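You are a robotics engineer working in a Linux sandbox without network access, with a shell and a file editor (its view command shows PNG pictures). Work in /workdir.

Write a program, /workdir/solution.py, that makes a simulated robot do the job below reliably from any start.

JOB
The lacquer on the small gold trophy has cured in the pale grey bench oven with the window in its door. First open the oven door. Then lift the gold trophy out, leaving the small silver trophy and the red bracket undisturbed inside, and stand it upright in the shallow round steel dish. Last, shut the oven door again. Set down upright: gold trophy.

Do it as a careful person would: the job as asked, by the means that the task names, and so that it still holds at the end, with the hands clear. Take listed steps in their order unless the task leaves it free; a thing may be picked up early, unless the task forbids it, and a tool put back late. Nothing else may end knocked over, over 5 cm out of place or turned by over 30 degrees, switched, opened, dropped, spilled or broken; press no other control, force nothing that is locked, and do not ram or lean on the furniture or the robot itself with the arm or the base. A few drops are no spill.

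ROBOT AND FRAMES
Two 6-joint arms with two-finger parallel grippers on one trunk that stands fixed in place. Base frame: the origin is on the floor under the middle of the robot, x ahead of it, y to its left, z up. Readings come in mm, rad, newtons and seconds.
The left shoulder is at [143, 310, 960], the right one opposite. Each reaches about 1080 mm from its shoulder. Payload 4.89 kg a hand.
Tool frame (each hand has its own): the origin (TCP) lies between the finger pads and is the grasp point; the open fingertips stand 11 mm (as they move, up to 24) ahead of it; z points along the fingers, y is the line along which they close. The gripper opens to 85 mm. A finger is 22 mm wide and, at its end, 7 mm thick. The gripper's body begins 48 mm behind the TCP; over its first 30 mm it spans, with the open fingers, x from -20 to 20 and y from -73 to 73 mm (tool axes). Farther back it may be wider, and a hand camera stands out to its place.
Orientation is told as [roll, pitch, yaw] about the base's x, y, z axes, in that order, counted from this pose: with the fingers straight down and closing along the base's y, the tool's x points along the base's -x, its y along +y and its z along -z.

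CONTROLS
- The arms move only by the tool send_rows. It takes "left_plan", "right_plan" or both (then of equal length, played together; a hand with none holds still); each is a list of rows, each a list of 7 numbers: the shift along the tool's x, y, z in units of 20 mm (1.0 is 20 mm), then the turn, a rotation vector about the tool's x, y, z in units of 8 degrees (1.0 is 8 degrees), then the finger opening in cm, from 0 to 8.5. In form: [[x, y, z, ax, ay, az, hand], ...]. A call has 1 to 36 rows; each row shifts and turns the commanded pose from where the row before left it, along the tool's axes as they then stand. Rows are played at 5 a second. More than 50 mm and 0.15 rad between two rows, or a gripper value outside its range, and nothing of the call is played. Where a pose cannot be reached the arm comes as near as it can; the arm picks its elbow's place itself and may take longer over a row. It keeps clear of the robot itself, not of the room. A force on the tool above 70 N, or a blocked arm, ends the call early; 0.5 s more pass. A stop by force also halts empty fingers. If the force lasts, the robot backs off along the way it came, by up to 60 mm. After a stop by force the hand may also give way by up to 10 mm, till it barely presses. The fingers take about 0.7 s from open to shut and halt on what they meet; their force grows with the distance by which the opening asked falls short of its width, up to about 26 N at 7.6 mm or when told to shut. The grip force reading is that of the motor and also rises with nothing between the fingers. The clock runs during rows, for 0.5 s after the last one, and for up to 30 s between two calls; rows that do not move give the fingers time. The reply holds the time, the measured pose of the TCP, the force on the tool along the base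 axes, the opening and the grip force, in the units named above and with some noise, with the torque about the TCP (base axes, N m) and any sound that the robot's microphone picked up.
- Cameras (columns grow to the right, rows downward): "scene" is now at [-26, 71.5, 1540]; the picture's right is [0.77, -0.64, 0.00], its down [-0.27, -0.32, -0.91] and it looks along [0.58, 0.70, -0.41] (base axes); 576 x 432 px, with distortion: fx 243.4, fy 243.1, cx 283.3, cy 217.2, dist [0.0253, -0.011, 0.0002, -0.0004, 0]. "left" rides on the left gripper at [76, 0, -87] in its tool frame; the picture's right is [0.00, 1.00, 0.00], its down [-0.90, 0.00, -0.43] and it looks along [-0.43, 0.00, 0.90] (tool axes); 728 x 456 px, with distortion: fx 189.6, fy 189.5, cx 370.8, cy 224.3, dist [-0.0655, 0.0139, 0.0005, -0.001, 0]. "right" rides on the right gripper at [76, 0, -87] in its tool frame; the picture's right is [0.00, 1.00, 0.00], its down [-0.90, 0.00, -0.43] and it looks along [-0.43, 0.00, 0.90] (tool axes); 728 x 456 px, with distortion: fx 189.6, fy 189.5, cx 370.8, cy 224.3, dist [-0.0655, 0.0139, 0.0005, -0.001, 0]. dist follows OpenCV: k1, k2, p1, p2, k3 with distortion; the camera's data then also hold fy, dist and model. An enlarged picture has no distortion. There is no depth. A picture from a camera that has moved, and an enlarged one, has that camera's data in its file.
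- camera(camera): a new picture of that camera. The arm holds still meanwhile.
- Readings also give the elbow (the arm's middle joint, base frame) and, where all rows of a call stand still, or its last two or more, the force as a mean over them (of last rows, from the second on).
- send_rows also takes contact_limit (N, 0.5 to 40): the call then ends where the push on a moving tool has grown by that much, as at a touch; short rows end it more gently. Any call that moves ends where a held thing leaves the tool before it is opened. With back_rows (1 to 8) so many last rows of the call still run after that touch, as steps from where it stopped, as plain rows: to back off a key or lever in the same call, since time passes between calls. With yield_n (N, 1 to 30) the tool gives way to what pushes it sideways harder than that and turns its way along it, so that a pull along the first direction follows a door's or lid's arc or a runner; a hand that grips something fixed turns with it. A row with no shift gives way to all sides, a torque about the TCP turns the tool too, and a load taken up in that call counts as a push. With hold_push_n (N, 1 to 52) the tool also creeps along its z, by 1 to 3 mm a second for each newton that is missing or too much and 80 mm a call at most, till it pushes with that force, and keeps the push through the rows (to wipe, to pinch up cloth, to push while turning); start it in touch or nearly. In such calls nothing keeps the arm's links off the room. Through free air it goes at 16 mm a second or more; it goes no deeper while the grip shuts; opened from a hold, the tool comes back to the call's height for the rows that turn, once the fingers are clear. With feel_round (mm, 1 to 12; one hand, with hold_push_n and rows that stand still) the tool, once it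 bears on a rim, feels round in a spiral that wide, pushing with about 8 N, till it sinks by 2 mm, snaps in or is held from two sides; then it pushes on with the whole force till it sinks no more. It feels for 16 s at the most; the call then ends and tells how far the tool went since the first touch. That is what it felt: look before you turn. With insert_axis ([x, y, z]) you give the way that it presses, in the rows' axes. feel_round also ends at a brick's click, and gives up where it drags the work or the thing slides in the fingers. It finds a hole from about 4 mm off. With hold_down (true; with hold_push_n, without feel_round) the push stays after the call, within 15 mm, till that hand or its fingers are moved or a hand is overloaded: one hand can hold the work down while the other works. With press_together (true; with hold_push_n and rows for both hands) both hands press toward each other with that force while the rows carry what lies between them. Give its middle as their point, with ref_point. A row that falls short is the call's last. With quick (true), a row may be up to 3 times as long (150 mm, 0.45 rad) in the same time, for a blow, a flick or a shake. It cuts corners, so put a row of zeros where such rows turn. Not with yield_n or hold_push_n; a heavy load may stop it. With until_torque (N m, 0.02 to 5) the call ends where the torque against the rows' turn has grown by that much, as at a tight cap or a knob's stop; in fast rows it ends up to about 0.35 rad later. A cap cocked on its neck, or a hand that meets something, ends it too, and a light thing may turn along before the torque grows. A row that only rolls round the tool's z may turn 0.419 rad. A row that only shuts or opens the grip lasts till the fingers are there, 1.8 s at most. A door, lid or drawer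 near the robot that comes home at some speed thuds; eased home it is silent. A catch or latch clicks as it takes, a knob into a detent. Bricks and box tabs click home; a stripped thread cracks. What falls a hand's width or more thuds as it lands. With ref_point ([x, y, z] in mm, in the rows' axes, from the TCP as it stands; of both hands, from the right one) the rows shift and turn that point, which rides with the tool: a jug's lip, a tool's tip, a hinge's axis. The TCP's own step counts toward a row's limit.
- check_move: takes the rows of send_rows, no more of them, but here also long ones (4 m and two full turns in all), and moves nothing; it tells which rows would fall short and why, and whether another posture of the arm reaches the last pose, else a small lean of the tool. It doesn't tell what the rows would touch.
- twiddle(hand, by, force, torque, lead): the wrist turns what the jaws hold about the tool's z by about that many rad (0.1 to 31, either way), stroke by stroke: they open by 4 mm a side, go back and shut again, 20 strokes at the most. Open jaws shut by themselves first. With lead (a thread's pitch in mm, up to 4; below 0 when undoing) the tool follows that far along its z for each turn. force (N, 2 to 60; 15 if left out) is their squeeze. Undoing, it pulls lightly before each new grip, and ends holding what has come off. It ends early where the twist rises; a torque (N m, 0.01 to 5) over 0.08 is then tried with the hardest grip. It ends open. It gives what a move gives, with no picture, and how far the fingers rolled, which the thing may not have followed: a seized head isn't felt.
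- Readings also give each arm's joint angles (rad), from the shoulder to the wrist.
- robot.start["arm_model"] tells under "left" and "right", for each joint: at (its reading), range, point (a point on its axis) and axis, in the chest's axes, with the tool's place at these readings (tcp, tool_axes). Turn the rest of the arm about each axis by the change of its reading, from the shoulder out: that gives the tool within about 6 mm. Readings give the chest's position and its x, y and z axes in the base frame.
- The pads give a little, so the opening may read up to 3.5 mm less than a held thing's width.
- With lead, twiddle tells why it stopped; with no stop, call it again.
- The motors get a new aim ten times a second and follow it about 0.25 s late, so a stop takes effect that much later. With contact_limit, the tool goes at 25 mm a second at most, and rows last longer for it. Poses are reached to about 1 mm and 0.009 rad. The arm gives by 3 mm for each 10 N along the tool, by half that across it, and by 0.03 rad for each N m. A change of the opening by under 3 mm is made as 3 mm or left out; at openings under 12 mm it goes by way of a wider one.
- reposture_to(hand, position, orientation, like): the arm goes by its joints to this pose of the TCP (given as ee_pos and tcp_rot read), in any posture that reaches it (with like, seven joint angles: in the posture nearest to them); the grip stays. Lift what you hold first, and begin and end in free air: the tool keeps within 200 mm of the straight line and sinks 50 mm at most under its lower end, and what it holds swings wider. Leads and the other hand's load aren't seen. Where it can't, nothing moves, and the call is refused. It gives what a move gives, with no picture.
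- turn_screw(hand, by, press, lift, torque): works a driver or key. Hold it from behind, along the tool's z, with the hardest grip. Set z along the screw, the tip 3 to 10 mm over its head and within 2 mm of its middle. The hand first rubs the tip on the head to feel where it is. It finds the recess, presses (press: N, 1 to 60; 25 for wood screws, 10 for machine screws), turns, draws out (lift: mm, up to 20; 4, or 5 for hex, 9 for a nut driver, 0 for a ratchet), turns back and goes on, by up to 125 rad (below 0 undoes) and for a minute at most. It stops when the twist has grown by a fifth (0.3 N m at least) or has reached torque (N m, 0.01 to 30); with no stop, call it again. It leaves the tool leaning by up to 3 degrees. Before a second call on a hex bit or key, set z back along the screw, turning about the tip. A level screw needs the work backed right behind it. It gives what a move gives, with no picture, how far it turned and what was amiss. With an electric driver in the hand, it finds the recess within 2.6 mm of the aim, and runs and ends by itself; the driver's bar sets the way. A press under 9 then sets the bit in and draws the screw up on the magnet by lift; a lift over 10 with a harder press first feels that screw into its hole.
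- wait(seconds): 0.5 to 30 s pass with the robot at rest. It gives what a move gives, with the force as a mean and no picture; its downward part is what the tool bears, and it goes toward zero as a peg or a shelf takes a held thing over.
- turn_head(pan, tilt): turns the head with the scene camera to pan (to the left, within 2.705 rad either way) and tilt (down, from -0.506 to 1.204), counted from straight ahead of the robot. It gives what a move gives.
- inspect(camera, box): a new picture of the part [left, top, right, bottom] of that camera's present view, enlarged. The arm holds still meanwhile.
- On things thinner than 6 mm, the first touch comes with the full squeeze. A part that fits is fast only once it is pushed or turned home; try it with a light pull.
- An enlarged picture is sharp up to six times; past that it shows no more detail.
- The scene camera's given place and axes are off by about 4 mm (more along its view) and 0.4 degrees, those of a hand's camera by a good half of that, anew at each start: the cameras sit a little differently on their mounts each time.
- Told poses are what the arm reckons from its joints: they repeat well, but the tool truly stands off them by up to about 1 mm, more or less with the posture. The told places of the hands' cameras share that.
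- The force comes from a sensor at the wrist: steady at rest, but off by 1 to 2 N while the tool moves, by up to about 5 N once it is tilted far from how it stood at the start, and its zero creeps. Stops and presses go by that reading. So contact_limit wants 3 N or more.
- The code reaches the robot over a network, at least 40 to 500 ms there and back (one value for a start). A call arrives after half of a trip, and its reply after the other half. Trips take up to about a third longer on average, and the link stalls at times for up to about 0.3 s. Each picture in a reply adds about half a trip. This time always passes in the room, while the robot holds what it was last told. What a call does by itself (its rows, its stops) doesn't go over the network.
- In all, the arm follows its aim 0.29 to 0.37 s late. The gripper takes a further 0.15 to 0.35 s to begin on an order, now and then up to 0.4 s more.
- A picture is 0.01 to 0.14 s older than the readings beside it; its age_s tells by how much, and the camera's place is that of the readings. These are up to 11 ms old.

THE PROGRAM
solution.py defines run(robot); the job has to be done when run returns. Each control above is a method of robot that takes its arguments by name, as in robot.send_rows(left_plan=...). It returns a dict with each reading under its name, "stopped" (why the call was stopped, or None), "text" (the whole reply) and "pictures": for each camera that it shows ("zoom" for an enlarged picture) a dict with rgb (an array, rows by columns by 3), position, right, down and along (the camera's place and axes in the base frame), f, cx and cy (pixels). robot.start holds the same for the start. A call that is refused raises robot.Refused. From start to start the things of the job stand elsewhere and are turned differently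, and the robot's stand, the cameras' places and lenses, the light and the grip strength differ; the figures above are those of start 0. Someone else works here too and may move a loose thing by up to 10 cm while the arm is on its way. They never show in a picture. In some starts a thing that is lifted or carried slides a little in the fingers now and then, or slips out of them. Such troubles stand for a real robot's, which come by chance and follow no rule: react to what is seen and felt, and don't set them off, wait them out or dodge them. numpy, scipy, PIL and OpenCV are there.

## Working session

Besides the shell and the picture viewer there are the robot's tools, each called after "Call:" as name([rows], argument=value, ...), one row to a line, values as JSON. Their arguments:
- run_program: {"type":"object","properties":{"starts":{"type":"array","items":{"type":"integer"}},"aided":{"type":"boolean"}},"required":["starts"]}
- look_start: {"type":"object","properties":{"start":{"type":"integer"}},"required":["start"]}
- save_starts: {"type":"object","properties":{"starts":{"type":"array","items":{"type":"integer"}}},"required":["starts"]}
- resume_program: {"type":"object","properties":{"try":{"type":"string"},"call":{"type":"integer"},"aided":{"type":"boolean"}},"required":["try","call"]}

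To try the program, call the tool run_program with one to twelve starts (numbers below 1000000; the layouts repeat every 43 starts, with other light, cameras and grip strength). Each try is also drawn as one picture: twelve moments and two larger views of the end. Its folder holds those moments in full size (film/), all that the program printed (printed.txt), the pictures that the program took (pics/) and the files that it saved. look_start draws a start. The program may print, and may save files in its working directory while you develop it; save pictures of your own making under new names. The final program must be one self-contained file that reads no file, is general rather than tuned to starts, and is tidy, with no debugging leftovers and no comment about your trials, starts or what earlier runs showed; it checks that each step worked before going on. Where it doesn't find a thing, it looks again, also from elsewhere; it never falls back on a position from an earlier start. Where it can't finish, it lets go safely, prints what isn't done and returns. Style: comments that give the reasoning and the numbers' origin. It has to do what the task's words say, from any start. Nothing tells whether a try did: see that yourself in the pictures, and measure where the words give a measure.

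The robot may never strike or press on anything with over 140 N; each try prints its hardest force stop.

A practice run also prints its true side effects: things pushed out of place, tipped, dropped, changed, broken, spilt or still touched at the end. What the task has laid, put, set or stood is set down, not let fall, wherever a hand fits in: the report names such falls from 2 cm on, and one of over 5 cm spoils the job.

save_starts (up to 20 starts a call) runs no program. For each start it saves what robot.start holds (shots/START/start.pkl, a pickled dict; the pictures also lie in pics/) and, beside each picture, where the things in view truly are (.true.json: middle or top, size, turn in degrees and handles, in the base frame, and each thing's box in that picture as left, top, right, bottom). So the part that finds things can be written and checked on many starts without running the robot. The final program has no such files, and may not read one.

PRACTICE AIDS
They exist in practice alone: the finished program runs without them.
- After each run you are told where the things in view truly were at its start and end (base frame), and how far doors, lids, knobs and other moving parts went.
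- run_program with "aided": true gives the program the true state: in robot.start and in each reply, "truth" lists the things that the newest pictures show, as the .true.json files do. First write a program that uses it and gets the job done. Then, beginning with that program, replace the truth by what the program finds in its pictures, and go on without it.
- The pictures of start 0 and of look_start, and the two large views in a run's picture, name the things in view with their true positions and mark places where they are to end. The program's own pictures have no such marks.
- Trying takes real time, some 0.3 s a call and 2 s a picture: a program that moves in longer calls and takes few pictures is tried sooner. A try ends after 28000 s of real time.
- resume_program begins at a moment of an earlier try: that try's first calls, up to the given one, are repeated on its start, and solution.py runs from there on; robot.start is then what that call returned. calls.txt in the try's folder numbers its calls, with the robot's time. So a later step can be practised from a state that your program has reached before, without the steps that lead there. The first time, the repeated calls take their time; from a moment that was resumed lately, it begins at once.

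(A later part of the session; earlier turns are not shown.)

Call:
run_program(starts=[129,130,131,132,133,134,135,136,137,138,139,140])

```text
start 129: the program ran to its end; ended at 290 s after 93 calls; force stops 0; side effects: none; picture: runs/063_start129/film.png
truly, at the start (base frame, mm): curing oven door middle [555.0, 598.0, 1074.0], turned to 0.0 degrees (shut 0.0, open 110.0); trophy middle [638.0, 697.0, 1048.0], turned -138.0 degrees; steel parts dish middle [708.0, 326.0, 913.0], turned -77.0 degrees; trophy middle [727.0, 696.0, 1048.0], turned 154.0 degrees; powdered bracket middle [603.0, 796.0, 1018.0], turned 44.0 degrees; curing oven heat dial middle [738.0, 420.0, 1100.0], turned to 0.0 degrees (shut 0.0, open 90.0)
truly, at the end (base frame, mm): curing oven door middle [555.0, 598.0, 1074.0], turned to -0.0 degrees (shut 0.0, open 110.0); trophy middle [706.0, 324.0, 956.0], turned -161.0 degrees; steel parts dish middle [708.0, 326.0, 913.0], turned -77.0 degrees; trophy middle [727.0, 696.0, 1048.0], turned 154.0 degrees; powdered bracket middle [603.0, 796.0, 1018.0], turned 44.0 degrees; curing oven heat dial middle [738.0, 420.0, 1100.0], turned to 0.0 degrees (shut 0.0, open 90.0)
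truly, parts that move: curing oven door turns from 0 (shut) to 110 (open) degrees: 0 at the start, 0 to 63.4 on the way, -0 at the end; curing oven heat dial turns from 0 (shut) to 90 (open) degrees: 0 at the start, 0 to 0 on the way, 0 at the end; curing oven start button slides from 0 (shut) to 5 (open) mm: -0 at the start, -0 to -0 on the way, -0 at the end; curing oven stop button slides from 0 (shut) to 5 (open) mm: -0 at the start, -0 to -0 on the way, -0 at the end; curing oven fan turns from 0 (shut) to 360 (open) degrees: 0 at the start, 0 to 0 on the way, 0 at the end; wing nuts drawer slides from 0 (shut) to 115 (open) mm: 0 at the start, 0 to 0 on the way, 0 at the end; paint shaker start button slides from 0 (shut) to 5 (open) mm: -0 at the start, -0 to -0 on the way, -0 at the end; paint shaker stop button slides from 0 (shut) to 5 (open) mm: -0 at the start, -0 to -0 on the way, -0 at the end
Done: the gold trophy stands in the dish and the oven is shut.

start 130: the program ran to its end; ended at 233 s after 80 calls; force stops 0; side effects: none; picture: runs/063_start130/film.png
truly, at the start (base frame, mm): curing oven door middle [815.0, 29.0, 1074.0], turned to 0.0 degrees (shut 0.0, open 110.0); trophy middle [884.0, -20.0, 1048.0], turned -155.0 degrees; steel parts dish middle [823.0, -395.0, 913.0], turned 85.0 degrees; trophy middle [1021.0, -70.0, 1048.0], turned 153.0 degrees; powdered bracket middle [999.0, 130.0, 1018.0], turned -60.0 degrees; curing oven heat dial middle [818.0, -225.0, 1100.0], turned to 0.0 degrees (shut 0.0, open 90.0); tarnished bolt middle [710.0, 448.0, 910.0], turned -90.0 degrees
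truly, at the end (base frame, mm): curing oven door middle [815.0, 29.0, 1074.0], turned to 0.0 degrees (shut 0.0, open 110.0); trophy middle [820.0, -396.0, 956.0], turned -164.0 degrees; steel parts dish middle [823.0, -395.0, 913.0], turned 85.0 degrees; trophy middle [1021.0, -70.0, 1048.0], turned 153.0 degrees; powdered bracket middle [999.0, 130.0, 1018.0], turned -60.0 degrees
truly, parts that move: curing oven door turns from 0 (shut) to 110 (open) degrees: 0 at the start, 0 to 109.3 on the way, 0 at the end; curing oven heat dial turns from 0 (shut) to 90 (open) degrees: 0 at the start, 0 to 0 on the way, 0 at the end; curing oven start button slides from 0 (shut) to 5 (open) mm: -0 at the start, -0 to -0 on the way, -0 at the end; curing oven stop button slides from 0 (shut) to 5 (open) mm: -0 at the start, -0 to -0 on the way, -0 at the end; curing oven fan turns from 0 (shut) to 360 (open) degrees: 0 at the start, 0 to 0 on the way, 0 at the end; paint shaker start button slides from 0 (shut) to 5 (open) mm: -0 at the start, -0 to -0 on the way, -0 at the end; paint shaker stop button slides from 0 (shut) to 5 (open) mm: -0 at the start, -0 to -0 on the way, -0 at the end; shaker cradle slides from -15 (shut) to 15 (open) mm: -0 at the start, -0 to -0 on the way, -0 at the end
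Done: the gold trophy stands in the dish and the oven is shut.

start 131: the program ran to its end; ended at 376 s after 139 calls; force stops 0; side effects: none; picture: runs/063_start131/film.png
truly, at the start (base frame, mm): curing oven door middle [765.0, 80.0, 1074.0], turned to 0.0 degrees (shut 0.0, open 110.0); trophy middle [990.0, 197.0, 1048.0], turned 154.0 degrees; steel parts dish middle [681.0, -215.0, 913.0], turned -97.0 degrees; trophy middle [863.0, 5.0, 1048.0], turned -154.0 degrees; powdered bracket middle [851.0, 175.0, 1018.0], turned 160.0 degrees
truly, at the end (base frame, mm): curing oven door middle [765.0, 80.0, 1074.0], turned to -0.0 degrees (shut 0.0, open 110.0); trophy middle [698.0, -221.0, 956.0], turned 47.0 degrees; steel parts dish middle [681.0, -215.0, 913.0], turned -97.0 degrees; trophy middle [863.0, 5.0, 1048.0], turned -154.0 degrees; powdered bracket middle [851.0, 175.0, 1018.0], turned 160.0 degrees; curing oven heat dial middle [768.0, -175.0, 1100.0], turned to 0.0 degrees (shut 0.0, open 90.0)
truly, parts that move: curing oven door turns from 0 (shut) to 110 (open) degrees: 0 at the start, 0 to 109.1 on the way, -0 at the end; curing oven heat dial turns from 0 (shut) to 90 (open) degrees: 0 at the start, 0 to 0 on the way, 0 at the end; curing oven start button slides from 0 (shut) to 5 (open) mm: -0 at the start, -0 to -0 on the way, -0 at the end; curing oven stop button slides from 0 (shut) to 5 (open) mm: -0 at the start, -0 to -0 on the way, -0 at the end; curing oven fan turns from 0 (shut) to 360 (open) degrees: 0 at the start, 0 to 0 on the way, 0 at the end; axle nuts drawer slides from 0 (shut) to 115 (open) mm: 0 at the start, 0 to 0 on the way, 0 at the end; wing nuts drawer slides from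 0 (shut) to 115 (open) mm: 0 at the start, 0 to 0 on the way, 0 at the end; lock nuts drawer slides from 0 (shut) to 115 (open) mm: 0 at the start, 0 to 0 on the way, 0 at the end
Done: the gold trophy stands in the dish and the oven is shut.

start 132: the program ran to its end; ended at 433 s after 137 calls; force stops 0; side effects: trophy tipped; picture: runs/063_start132/film.png
truly, at the start (base frame, mm): curing oven door middle [865.0, 79.0, 1074.0], turned to 0.0 degrees (shut 0.0, open 110.0); trophy middle [927.0, 174.0, 1048.0], turned 30.0 degrees; steel parts dish middle [757.0, -392.0, 913.0], turned -16.0 degrees; trophy middle [922.0, 95.0, 1048.0], turned -37.0 degrees; powdered bracket middle [1022.0, -15.0, 1018.0], turned -152.0 degrees; curing oven heat dial middle [868.0, -175.0, 1100.0], turned to 0.0 degrees (shut 0.0, open 90.0)
truly, at the end (base frame, mm): curing oven door middle [865.0, 79.0, 1074.0], turned to -0.0 degrees (shut 0.0, open 110.0); trophy middle [819.0, -152.0, 950.0], turned 8.0 degrees; steel parts dish middle [757.0, -392.0, 913.0], turned -16.0 degrees; trophy middle [922.0, 95.0, 1048.0], turned -37.0 degrees; powdered bracket middle [1022.0, -15.0, 1018.0], turned -152.0 degrees
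truly, parts that move: curing oven door turns from 0 (shut) to 110 (open) degrees: 0 at the start, 0 to 109.3 on the way, -0 at the end; curing oven heat dial turns from 0 (shut) to 90 (open) degrees: 0 at the start, 0 to 0 on the way, 0 at the end; curing oven start button slides from 0 (shut) to 5 (open) mm: -0 at the start, -0 to -0 on the way, -0 at the end; curing oven stop button slides from 0 (shut) to 5 (open) mm: -0 at the start, -0 to -0 on the way, -0 at the end; curing oven fan turns from 0 (shut) to 360 (open) degrees: 0 at the start, 0 to 0 on the way, 0 at the end; paint shaker start button slides from 0 (shut) to 5 (open) mm: -0 at the start, -0 to -0 on the way, -0 at the end; paint shaker stop button slides from 0 (shut) to 5 (open) mm: -0 at the start, -0 to -0 on the way, -0 at the end; shaker clamp turns from 0 (shut) to 100 (open) degrees: -0 at the start, -0 to -0 on the way, -0 at the end
Looking again: the gold trophy slipped out of the fingers.
NOT DONE: standing the gold trophy in the dish, because the gold trophy is neither in the oven nor on the bench.

start 133: the program ran to its end; ended at 341 s after 83 calls; force stops 0; side effects: none; picture: runs/063_start133/film.png
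truly, at the start (base frame, mm): curing oven door middle [815.0, 30.0, 1074.0], turned to 0.0 degrees (shut 0.0, open 110.0); trophy middle [983.0, 117.0, 1048.0], turned 29.0 degrees; steel parts dish middle [728.0, -285.0, 913.0], turned 67.0 degrees; trophy middle [867.0, 81.0, 1048.0], turned 178.0 degrees; powdered bracket middle [1041.0, -1.0, 1018.0], turned 126.0 degrees
truly, at the end (base frame, mm): curing oven door middle [815.0, 30.0, 1074.0], turned to -0.0 degrees (shut 0.0, open 110.0); trophy middle [722.0, -285.0, 956.0], turned 28.0 degrees; steel parts dish middle [728.0, -285.0, 913.0], turned 67.0 degrees; trophy middle [867.0, 81.0, 1048.0], turned 178.0 degrees; powdered bracket middle [1041.0, -1.0, 1018.0], turned 126.0 degrees
truly, parts that move: curing oven door turns from 0 (shut) to 110 (open) degrees: 0 at the start, 0 to 109.2 on the way, -0 at the end; curing oven heat dial turns from 0 (shut) to 90 (open) degrees: 0 at the start, 0 to 0 on the way, 0 at the end; curing oven start button slides from 0 (shut) to 5 (open) mm: -0 at the start, -0 to -0 on the way, -0 at the end; curing oven stop button slides from 0 (shut) to 5 (open) mm: -0 at the start, -0 to -0 on the way, -0 at the end; curing oven fan turns from 0 (shut) to 360 (open) degrees: 0 at the start, 0 to 0 on the way, 0 at the end; axle nuts drawer slides from 0 (shut) to 115 (open) mm: 0 at the start, 0 to 0 on the way, 0 at the end; wing nuts drawer slides from 0 (shut) to 115 (open) mm: 0 at the start, 0 to 0 on the way, 0 at the end; lock nuts drawer slides from 0 (shut) to 115 (open) mm: 0 at the start, 0 to 0 on the way, 0 at the end
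Done: the gold trophy stands in the dish and the oven is shut.

start 134: the program ran to its end; ended at 264 s after 80 calls; force stops 0; side effects: none; picture: runs/063_start134/film.png
truly, at the start (base frame, mm): curing oven door middle [865.0, 79.0, 1074.0], turned to 0.0 degrees (shut 0.0, open 110.0); trophy middle [941.0, 167.0, 1048.0], turned 90.0 degrees; steel parts dish middle [962.0, -365.0, 913.0], turned -44.0 degrees; trophy middle [1021.0, 21.0, 1048.0], turned 65.0 degrees; powdered bracket middle [937.0, 35.0, 1018.0], turned -9.0 degrees
truly, at the end (base frame, mm): curing oven door middle [865.0, 79.0, 1074.0], turned to 0.0 degrees (shut 0.0, open 110.0); trophy middle [955.0, -364.0, 956.0], turned 36.0 degrees; steel parts dish middle [962.0, -365.0, 913.0], turned -44.0 degrees; trophy middle [1021.0, 21.0, 1048.0], turned 65.0 degrees; powdered bracket middle [937.0, 35.0, 1018.0], turned -9.0 degrees
truly, parts that move: curing oven door turns from 0 (shut) to 110 (open) degrees: 0 at the start, 0 to 109 on the way, 0 at the end; curing oven heat dial turns from 0 (shut) to 90 (open) degrees: 0 at the start, 0 to 0 on the way, 0 at the end; curing oven start button slides from 0 (shut) to 5 (open) mm: -0 at the start, -0 to -0 on the way, -0 at the end; curing oven stop button slides from 0 (shut) to 5 (open) mm: -0 at the start, -0 to -0 on the way, -0 at the end; curing oven fan turns from 0 (shut) to 360 (open) degrees: 0 at the start, 0 to 0 on the way, 0 at the end; paint shaker start button slides from 0 (shut) to 5 (open) mm: -0 at the start, -0 to -0 on the way, -0 at the end; paint shaker stop button slides from 0 (shut) to 5 (open) mm: -0 at the start, -0 to -0 on the way, -0 at the end; shaker cradle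 slides from -15 (shut) to 15 (open) mm: -0 at the start, -0 to -0 on the way, -0 at the end
Done: the gold trophy stands in the dish and the oven is shut.

start 135: the program ran to its end; ended at 397 s after 118 calls; force stops 0; side effects: none; picture: runs/063_start135/film.png
truly, at the start (base frame, mm): curing oven door middle [865.0, 79.0, 1074.0], turned to 0.0 degrees (shut 0.0, open 110.0); trophy middle [1037.0, 179.0, 1048.0], turned -88.0 degrees; steel parts dish middle [853.0, -378.0, 913.0], turned -113.0 degrees; trophy middle [1029.0, 57.0, 1048.0], turned -92.0 degrees; powdered bracket middle [1110.0, 18.0, 1018.0], turned 55.0 degrees
truly, at the end (base frame, mm): curing oven door middle [865.0, 79.0, 1074.0], turned to -0.0 degrees (shut 0.0, open 110.0); trophy middle [853.0, -377.0, 956.0], turned -118.0 degrees; steel parts dish middle [853.0, -378.0, 913.0], turned -113.0 degrees; trophy middle [1029.0, 57.0, 1048.0], turned -92.0 degrees; powdered bracket middle [1110.0, 18.0, 1018.0], turned 55.0 degrees
truly, parts that move: curing oven door turns from 0 (shut) to 110 (open) degrees: 0 at the start, 0 to 108.8 on the way, -0 at the end; curing oven heat dial turns from 0 (shut) to 90 (open) degrees: 0 at the start, 0 to 0 on the way, 0 at the end; curing oven start button slides from 0 (shut) to 5 (open) mm: -0 at the start, -0 to -0 on the way, -0 at the end; curing oven stop button slides from 0 (shut) to 5 (open) mm: -0 at the start, -0 to -0 on the way, -0 at the end; curing oven fan turns from 0 (shut) to 360 (open) degrees: 0 at the start, 0 to 0 on the way, 0 at the end; axle nuts drawer slides from 0 (shut) to 115 (open) mm: 0 at the start, 0 to 0 on the way, 0 at the end; paint shaker start button slides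 from 0 (shut) to 5 (open) mm: -0 at the start, -0 to -0 on the way, -0 at the end; paint shaker stop button slides from 0 (shut) to 5 (open) mm: -0 at the start, -0 to -0 on the way, -0 at the end
Done: the gold trophy stands in the dish and the oven is shut.

start 136: the program ran to its end; ended at 262 s after 93 calls; force stops 0; side effects: none; picture: runs/063_start136/film.png
truly, at the start (base frame, mm): curing oven door middle [765.0, -21.0, 1074.0], turned to 0.0 degrees (shut 0.0, open 110.0); trophy middle [819.0, -50.0, 1048.0], turned 169.0 degrees; steel parts dish middle [711.0, -259.0, 913.0], turned -123.0 degrees; trophy middle [956.0, 63.0, 1048.0], turned 169.0 degrees; powdered bracket middle [865.0, 63.0, 1018.0], turned -174.0 degrees; curing oven heat dial middle [768.0, -275.0, 1100.0], turned to 0.0 degrees (shut 0.0, open 90.0); curing oven start button middle [771.0, -250.0, 960.0], slid to -0.0 (shut 0.0, open 5.0); curing oven stop button middle [771.0, -300.0, 960.0], slid to -0.0 (shut 0.0, open 5.0)
truly, at the end (base frame, mm): curing oven door middle [765.0, -21.0, 1074.0], turned to 0.0 degrees (shut 0.0, open 110.0); trophy middle [708.0, -274.0, 956.0], turned -179.0 degrees; steel parts dish middle [710.0, -272.0, 913.0], turned -125.0 degrees; trophy middle [956.0, 63.0, 1048.0], turned 169.0 degrees; powdered bracket middle [865.0, 63.0, 1018.0], turned -174.0 degrees; curing oven heat dial middle [768.0, -275.0, 1100.0], turned to 0.0 degrees (shut 0.0, open 90.0)
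truly, parts that move: curing oven door turns from 0 (shut) to 110 (open) degrees: 0 at the start, 0 to 108.6 on the way, 0 at the end; curing oven heat dial turns from 0 (shut) to 90 (open) degrees: 0 at the start, 0 to 0 on the way, 0 at the end; curing oven start button slides from 0 (shut) to 5 (open) mm: -0 at the start, -0 to -0 on the way, -0 at the end; curing oven stop button slides from 0 (shut) to 5 (open) mm: -0 at the start, -0 to -0 on the way, -0 at the end; paint shaker start button slides from 0 (shut) to 5 (open) mm: -0 at the start, -0 to -0 on the way, -0 at the end; paint shaker stop button slides from 0 (shut) to 5 (open) mm: -0 at the start, -0 to -0 on the way, -0 at the end; curing oven fan turns from 0 (shut) to 360 (open) degrees: 0 at the start, 0 to 0 on the way, 0 at the end
Done: the gold trophy stands in the dish and the oven is shut.

start 137: the program ran to its end; ended at 255 s after 79 calls; force stops 0; side effects: none; picture: runs/063_start137/film.png
truly, at the start (base frame, mm): curing oven door middle [765.0, 29.0, 1074.0], turned to 0.0 degrees (shut 0.0, open 110.0); trophy middle [829.0, 157.0, 1048.0], turned -167.0 degrees; steel parts dish middle [768.0, -465.0, 913.0], turned 158.0 degrees; trophy middle [834.0, 69.0, 1048.0], turned -89.0 degrees; powdered bracket middle [938.0, 38.0, 1018.0], turned 131.0 degrees; curing oven heat dial middle [768.0, -225.0, 1100.0], turned to 0.0 degrees (shut 0.0, open 90.0); tarnished bolt middle [660.0, 448.0, 910.0], turned -90.0 degrees; tarnished bolt middle [710.0, 448.0, 910.0], turned -90.0 degrees
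truly, at the end (base frame, mm): curing oven door middle [765.0, 29.0, 1074.0], turned to -0.0 degrees (shut 0.0, open 110.0); trophy middle [763.0, -464.0, 956.0], turned 141.0 degrees; steel parts dish middle [768.0, -465.0, 913.0], turned 158.0 degrees; trophy middle [834.0, 69.0, 1048.0], turned -89.0 degrees; powdered bracket middle [938.0, 38.0, 1018.0], turned 131.0 degrees; curing oven heat dial middle [768.0, -225.0, 1100.0], turned to 0.0 degrees (shut 0.0, open 90.0)
truly, parts that move: curing oven door turns from 0 (shut) to 110 (open) degrees: 0 at the start, 0 to 109.2 on the way, -0 at the end; curing oven heat dial turns from 0 (shut) to 90 (open) degrees: 0 at the start, 0 to 0 on the way, 0 at the end; curing oven start button slides from 0 (shut) to 5 (open) mm: -0 at the start, -0 to -0 on the way, -0 at the end; curing oven stop button slides from 0 (shut) to 5 (open) mm: -0 at the start, -0 to -0 on the way, -0 at the end; curing oven fan turns from 0 (shut) to 360 (open) degrees: 0 at the start, 0 to 0 on the way, 0 at the end; paint shaker start button slides from 0 (shut) to 5 (open) mm: -0 at the start, -0 to -0 on the way, -0 at the end; paint shaker stop button slides from 0 (shut) to 5 (open) mm: -0 at the start, -0 to -0 on the way, -0 at the end; shaker clamp arm turns from 0 (shut) to 100 (open) degrees: -0 at the start, -0 to -0 on the way, -0 at the end
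Done: the gold trophy stands in the dish and the oven is shut.

start 138: the program ran to its end; ended at 249 s after 78 calls; force stops 0; side effects: none; picture: runs/063_start138/film.png
truly, at the start (base frame, mm): curing oven door middle [865.0, 80.0, 1074.0], turned to 0.0 degrees (shut 0.0, open 110.0); trophy middle [989.0, 158.0, 1048.0], turned 114.0 degrees; steel parts dish middle [804.0, -328.0, 913.0], turned 92.0 degrees; trophy middle [1108.0, 79.0, 1048.0], turned 171.0 degrees; powdered bracket middle [956.0, 69.0, 1018.0], turned 152.0 degrees
truly, at the end (base frame, mm): curing oven door middle [865.0, 80.0, 1074.0], turned to 0.0 degrees (shut 0.0, open 110.0); trophy middle [805.0, -326.0, 956.0], turned 77.0 degrees; steel parts dish middle [804.0, -328.0, 913.0], turned 92.0 degrees; trophy middle [1108.0, 79.0, 1048.0], turned 171.0 degrees; powdered bracket middle [956.0, 69.0, 1018.0], turned 152.0 degrees
truly, parts that move: curing oven door turns from 0 (shut) to 110 (open) degrees: 0 at the start, 0 to 108.7 on the way, 0 at the end; curing oven heat dial turns from 0 (shut) to 90 (open) degrees: 0 at the start, 0 to 0 on the way, 0 at the end; curing oven start button slides from 0 (shut) to 5 (open) mm: -0 at the start, -0 to -0 on the way, -0 at the end; curing oven stop button slides from 0 (shut) to 5 (open) mm: -0 at the start, -0 to -0 on the way, -0 at the end; curing oven fan turns from 0 (shut) to 360 (open) degrees: 0 at the start, 0 to 0 on the way, 0 at the end; paint shaker start button slides from 0 (shut) to 5 (open) mm: -0 at the start, -0 to -0 on the way, -0 at the end; paint shaker stop button slides from 0 (shut) to 5 (open) mm: -0 at the start, -0 to -0 on the way, -0 at the end; shaker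 cradle slides from -15 (shut) to 15 (open) mm: -0 at the start, -0 to -0 on the way, -0 at the end
Done: the gold trophy stands in the dish and the oven is shut.

start 139: the program ran to its end; ended at 1287 s after 397 calls; force stops 0; side effects: none; picture: runs/063_start139/film.png
truly, at the start (base frame, mm): curing oven door middle [765.0, 30.0, 1074.0], turned to 0.0 degrees (shut 0.0, open 110.0); trophy middle [983.0, -85.0, 1048.0], turned 68.0 degrees; steel parts dish middle [653.0, -272.0, 913.0], turned 133.0 degrees; trophy middle [886.0, -49.0, 1048.0], turned -92.0 degrees; powdered bracket middle [906.0, 59.0, 1018.0], turned 37.0 degrees
truly, at the end (base frame, mm): curing oven door middle [765.0, 30.0, 1074.0], turned to 0.0 degrees (shut 0.0, open 110.0); trophy middle [648.0, -271.0, 956.0], turned -87.0 degrees; steel parts dish middle [653.0, -272.0, 913.0], turned 133.0 degrees; trophy middle [886.0, -49.0, 1048.0], turned -92.0 degrees; powdered bracket middle [906.0, 59.0, 1018.0], turned 37.0 degrees; curing oven heat dial middle [768.0, -225.0, 1100.0], turned to 0.0 degrees (shut 0.0, open 90.0)
truly, parts that move: curing oven door turns from 0 (shut) to 110 (open) degrees: 0 at the start, 0 to 109.2 on the way, 0 at the end; curing oven heat dial turns from 0 (shut) to 90 (open) degrees: 0 at the start, 0 to 0 on the way, 0 at the end; curing oven start button slides from 0 (shut) to 5 (open) mm: -0 at the start, -0 to -0 on the way, -0 at the end; curing oven stop button slides from 0 (shut) to 5 (open) mm: -0 at the start, -0 to -0 on the way, -0 at the end; curing oven fan turns from 0 (shut) to 360 (open) degrees: 0 at the start, 0 to 0 on the way, 0 at the end; wing nuts drawer slides from 0 (shut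) to 115 (open) mm: 0 at the start, 0 to 0 on the way, 0 at the end; dome nuts drawer slides from 0 (shut) to 115 (open) mm: 0 at the start, 0 to 0 on the way, 0 at the end; axle nuts drawer slides from 0 (shut) to 115 (open) mm: 0 at the start, 0 to 0 on the way, 0 at the end
Looking again: the gold trophy slipped out of the fingers.
Looking again: the gold trophy slipped out of the fingers.
Looking again: the gold trophy is no longer where it was.
Looking again: the gold trophy slipped out of the fingers.
Looking again: the gold trophy slipped out of the fingers.
Looking again: the gold trophy is no longer where it was.
Looking again: the gold trophy slipped out of the fingers.
Done: the gold trophy stands in the dish and the oven is shut.

start 140: the program ran to its end; ended at 233 s after 78 calls; force stops 0; side effects: none; picture: runs/063_start140/film.png
truly, at the start (base frame, mm): curing oven door middle [865.0, -21.0, 1074.0], turned to 0.0 degrees (shut 0.0, open 110.0); trophy middle [960.0, 18.0, 1048.0], turned 40.0 degrees; steel parts dish middle [828.0, -549.0, 913.0], turned 88.0 degrees; trophy middle [1036.0, -102.0, 1048.0], turned -63.0 degrees; powdered bracket middle [1095.0, -13.0, 1018.0], turned -3.0 degrees; tarnished bolt middle [760.0, 398.0, 910.0], turned -90.0 degrees
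truly, at the end (base frame, mm): curing oven door middle [865.0, -21.0, 1074.0], turned to 0.0 degrees (shut 0.0, open 110.0); trophy middle [827.0, -550.0, 956.0], turned 44.0 degrees; steel parts dish middle [828.0, -549.0, 913.0], turned 88.0 degrees; trophy middle [1036.0, -102.0, 1048.0], turned -63.0 degrees; powdered bracket middle [1095.0, -13.0, 1018.0], turned -3.0 degrees
truly, parts that move: curing oven door turns from 0 (shut) to 110 (open) degrees: 0 at the start, 0 to 108.5 on the way, 0 at the end; curing oven heat dial turns from 0 (shut) to 90 (open) degrees: 0 at the start, 0 to 0 on the way, 0 at the end; curing oven start button slides from 0 (shut) to 5 (open) mm: -0 at the start, -0 to -0 on the way, -0 at the end; curing oven stop button slides from 0 (shut) to 5 (open) mm: -0 at the start, -0 to -0 on the way, -0 at the end; curing oven fan turns from 0 (shut) to 360 (open) degrees: 0 at the start, 0 to 0 on the way, 0 at the end; paint shaker start button slides from 0 (shut) to 5 (open) mm: -0 at the start, -0 to -0 on the way, -0 at the end; paint shaker stop button slides from 0 (shut) to 5 (open) mm: -0 at the start, -0 to -0 on the way, -0 at the end; shaker cradle slides from -15 (shut) to 15 (open) mm: -0 at the start, -0 to -0 on the way, -0 at the end
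Done: the gold trophy stands in the dish and the oven is shut.
```

```bash
cd /workdir; cmp solution.py dev/final_v7.py && echo same; awk '{print $1,$2,$4}' runs/063_start132/calls.txt | sed -n '50,137p' | tr '\n' ';'; ls runs/063_start132/pics | grep png | tr '\n' ' '
```

```text
same
50 166.7 send_rows;51 168.6 send_rows;52 170.0 send_rows;53 172.8 send_rows;54 178.7 send_rows;55 180.1 send_rows;56 182.2 send_rows;57 186.6 send_rows;58 187.7 reposture_to;59 187.8 inspect;60 191.9 send_rows;61 192.1 inspect;62 196.2 send_rows;63 196.3 inspect;64 205.3 send_rows;65 205.4 inspect;66 210.9 send_rows;67 211.1 inspect;68 214.6 send_rows;69 214.7 inspect;70 223.5 send_rows;71 228.0 send_rows;72 228.1 inspect;73 228.3 inspect;74 236.0 send_rows;75 236.1 inspect;76 236.3 inspect;77 240.2 send_rows;78 244.4 send_rows;79 244.5 inspect;80 244.7 inspect;81 252.3 send_rows;82 252.4 inspect;83 252.6 inspect;84 257.5 send_rows;85 257.6 inspect;86 267.8 send_rows;87 267.9 inspect;88 268.1 inspect;89 272.3 send_rows;90 276.8 send_rows;91 276.9 inspect;92 277.1 inspect;93 279.2 send_rows;94 279.3 inspect;95 279.5 inspect;96 284.5 send_rows;97 284.6 inspect;98 295.2 inspect;99 299.5 send_rows;100 299.6 inspect;101 302.8 send_rows;102 302.9 inspect;103 311.3 send_rows;104 311.4 inspect;105 315.9 send_rows;106 316.0 inspect;107 319.4 send_rows;108 319.5 inspect;109 328.1 send_rows;110 328.2 inspect;111 332.4 send_rows;112 332.5 inspect;113 335.7 send_rows;114 335.8 inspect;115 343.6 send_rows;116 343.7 inspect;117 348.3 send_rows;118 348.4 inspect;119 352.0 send_rows;120 352.1 inspect;121 361.4 send_rows;122 361.5 inspect;123 366.2 send_rows;124 366.3 inspect;125 369.3 send_rows;126 369.4 inspect;127 381.2 send_rows;128 382.6 send_rows;129 391.7 send_rows;130 392.0 inspect;131 394.1 send_rows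;132 418.0 send_rows;133 419.7 send_rows;134 422.0 send_rows;135 424.8 send_rows;136 432.8 send_rows;137 432.9 inspect;000_left.png 000_right.png 000_scene.png 006_zoom.png 007_zoom.png 008_zoom.png 009_zoom.png 012_zoom.png 015_zoom.png 017_zoom.png 022_zoom.png 031_zoom.png 033_zoom.png 034_zoom.png 038_zoom.png 039_zoom.png 043_zoom.png 044_zoom.png 047_zoom.png 048_zoom.png 050_zoom.png 051_zoom.png 056_zoom.png 057_zoom.png 060_zoom.png 062_zoom.png 075_zoom.png 078_zoom.png 080_zoom.png 083_zoom.png 085_zoom.png 087_zoom.png 091_zoom.png 092_zoom.png 095_zoom.png 096_zoom.png 099_zoom.png 100_zoom.png 103_zoom.png 104_zoom.png 106_zoom.png 109_zoom.png 110_zoom.png 113_zoom.png 114_zoom.png 116_zoom.png 117_zoom.png 120_zoom.png 121_zoom.png 124_zoom.png 126_zoom.png 128_zoom.png 131_zoom.png 133_zoom.png 135_zoom.png 137_zoom.png 140_zoom.png 142_zoom.png 144_zoom.png 147_zoom.png 149_zoom.png 151_zoom.png 153_zoom.png 158_zoom.png 166_zoom.png 
```

View /workdir/runs/063_start132/film.png

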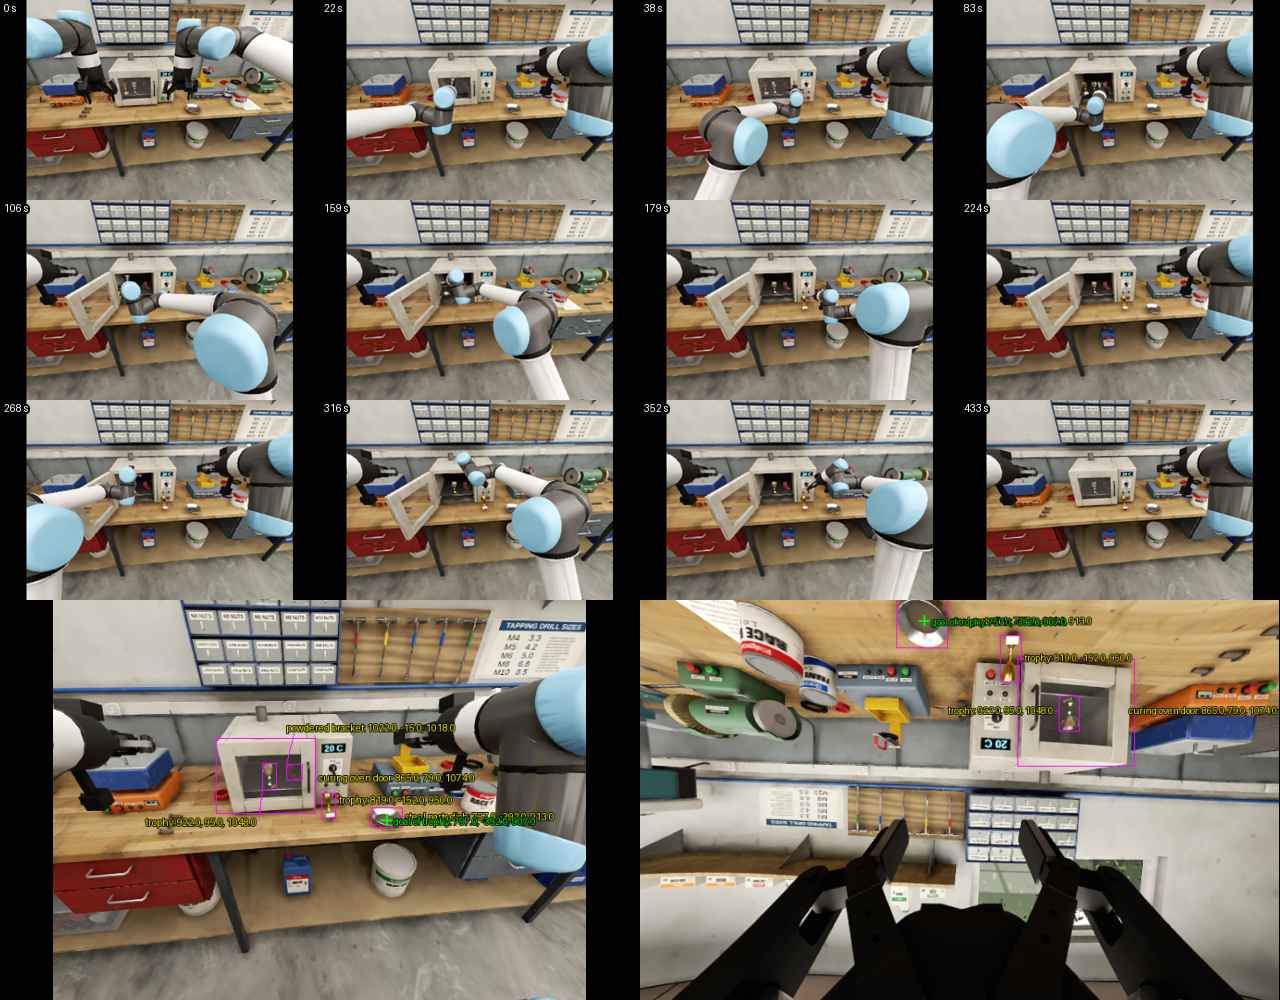

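```bash
cd /workdir; python3 - <<'E'
import cv2,numpy as np
ims=[]
for n in ('080','083','085','087'):
    im=cv2.imread(f'runs/063_start132/pics/{n}_zoom.png'); s=420/im.shape[0]; ims.append(cv2.resize(im,None,fx=s,fy=s)[:420,:640])
W=max(i.shape[1] for i in ims); ims=[np.pad(i,((0,420-i.shape[0]),(0,W-i.shape[1]),(0,0))) for i in ims]
cv2.imwrite('dev/view132.png',np.vstack([np.hstack(ims[:2]),np.hstack(ims[2:])]))
E
grep -n "def spot_gold" -A48 solution.py; grep -nE "start [0-9]|layout|trial|debug|TODO|truth|open\(" solution.py | head
```

```text
1521:def spot_gold(views, room, area, level):
1522-    """As spot_trophy for the gold one, however it came to rest; its plainness is 0 where the colours are wrong."""
1523-    def spot(*where):
1524-        gold, plainness = spot_trophy(views, room, *where)
1525-        feet, axes = gold.foot[None], gold.axis[None]
1526-        golden = golden_look(views, feet, axes)[0] / max(trophy_fit(views, feet, axes, 1.3)[1][0], 0.7)
1527-        return gold, plainness * (golden > 0.2)  # the gold trophy has 0.5, the silver one up to 0.1
1528-
1529-    plain = max((spot(area, [level], [tilt]) for tilt in (0, LYING_TILT, np.pi)), key=lambda pair: pair[1])
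1530-    cup = plain[0].foot + CUP * plain[0].axis
1531-    leant = spot(cup[:2, None] + (-32, 33), [level, level + 12], np.arange(0.35, 2.0, 0.2))
1532-    # With more play a shape always fits a little better, so leaning has to make a real difference.
1533-    return leant if leant[1] > plain[1] + 0.05 and np.linalg.norm(leant[0].foot - plain[0].foot) > 10 else plain
1534-
1535-
1536-def spot_shelf(views, room):
1537-    """The gold trophy, the silver one and the bracket on the shelf; None for any that does not show."""
1538-    clear = replace(room, gold=None, silver=None, bracket=None)
1539-    gold, plainness = spot_gold(views, clear, SHELF_AREA, SHELF)
1540-    if plainness > FAINT:
1541-        clear.gold = gold
1542-    rest = hidden_by(clear.gold, views)
1543-    silver, plainness = spot_trophy(rest, clear, SHELF_AREA, [SHELF], [0], golden=False)
1544-    if plainness < FAINT:
1545-        return clear.gold, None, None
1546-    if clear.gold:
1547-        clear.gold, _ = fit_trophy(hidden_by(silver, views), gold, *(gold.play * [[5], [0.1]]))
1548-    return clear.gold, silver, spot_bracket(hidden_by(silver, rest))
1549-
1550-
1551-DOOR_PARTS = [((0, -55, 19), (23, -2, 330)), ((0, -358, 19), (23, -303, 330)), ((0, -303, 19), (23, -55, 72.5)),
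1552-              ((0, -303, 276), (23, -55, 330)), ((-39, -334, 135), (-31, -326, 230))]  # stiles, rails, handle
1553-
1554-
1555-def spot_door(view):
1556-    """The door's angle to about 0.02, by the outline of its frame and its handle; None if it is mostly hidden."""
1557-    edges = np.hstack([box_edges(*box, 5) for box in DOOR_PARTS])
1558-    angles = np.arange(0, DOOR_STOP, 0.003)
1559-    points, normals, counted = box_outline(edges, np.c_[np.zeros((len(angles), 3)), -angles], view.eye)
1560-    fit, _, _, seen = edge_fit(view, points, normals, 2.5)
1561-    worth = (fit * (seen & counted)).sum(1) / counted.sum(1)
1562-    return angles[worth.argmax()] if worth.max() > 0.11 else None  # in full view it is worth 0.15, clutter 0.08
1563-
1564-
1565-def spot_dish(views, area):
1566-    """The middle of the dish's floor within an area, or None.  Its rim parts grey steel from yellow wood."""
1567-    def fit(places, gap):
1568-        centres, total, shown = np.c_[places, np.full(len(places), DISH_HEIGHT - 1)], 0, 0
1569-        for view in views:
```

View /workdir/dev/view132.png

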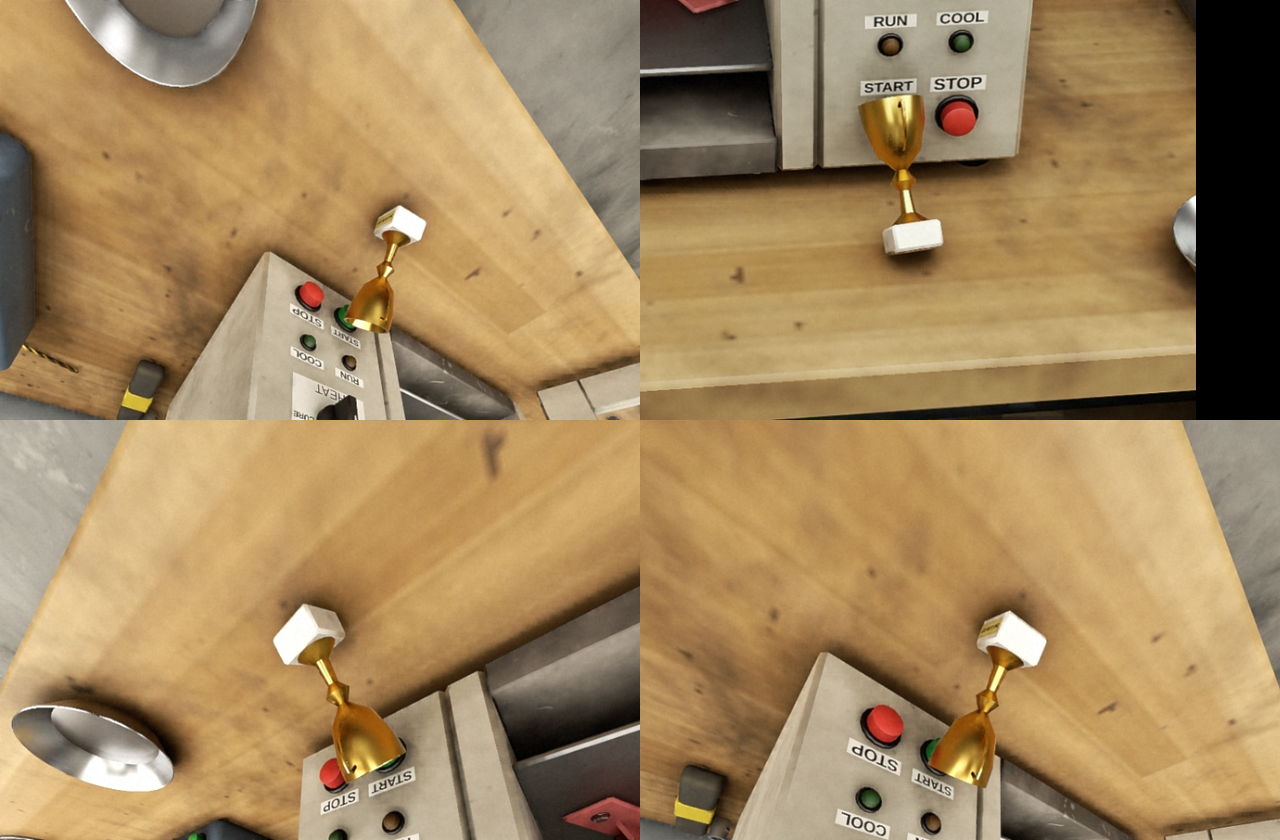

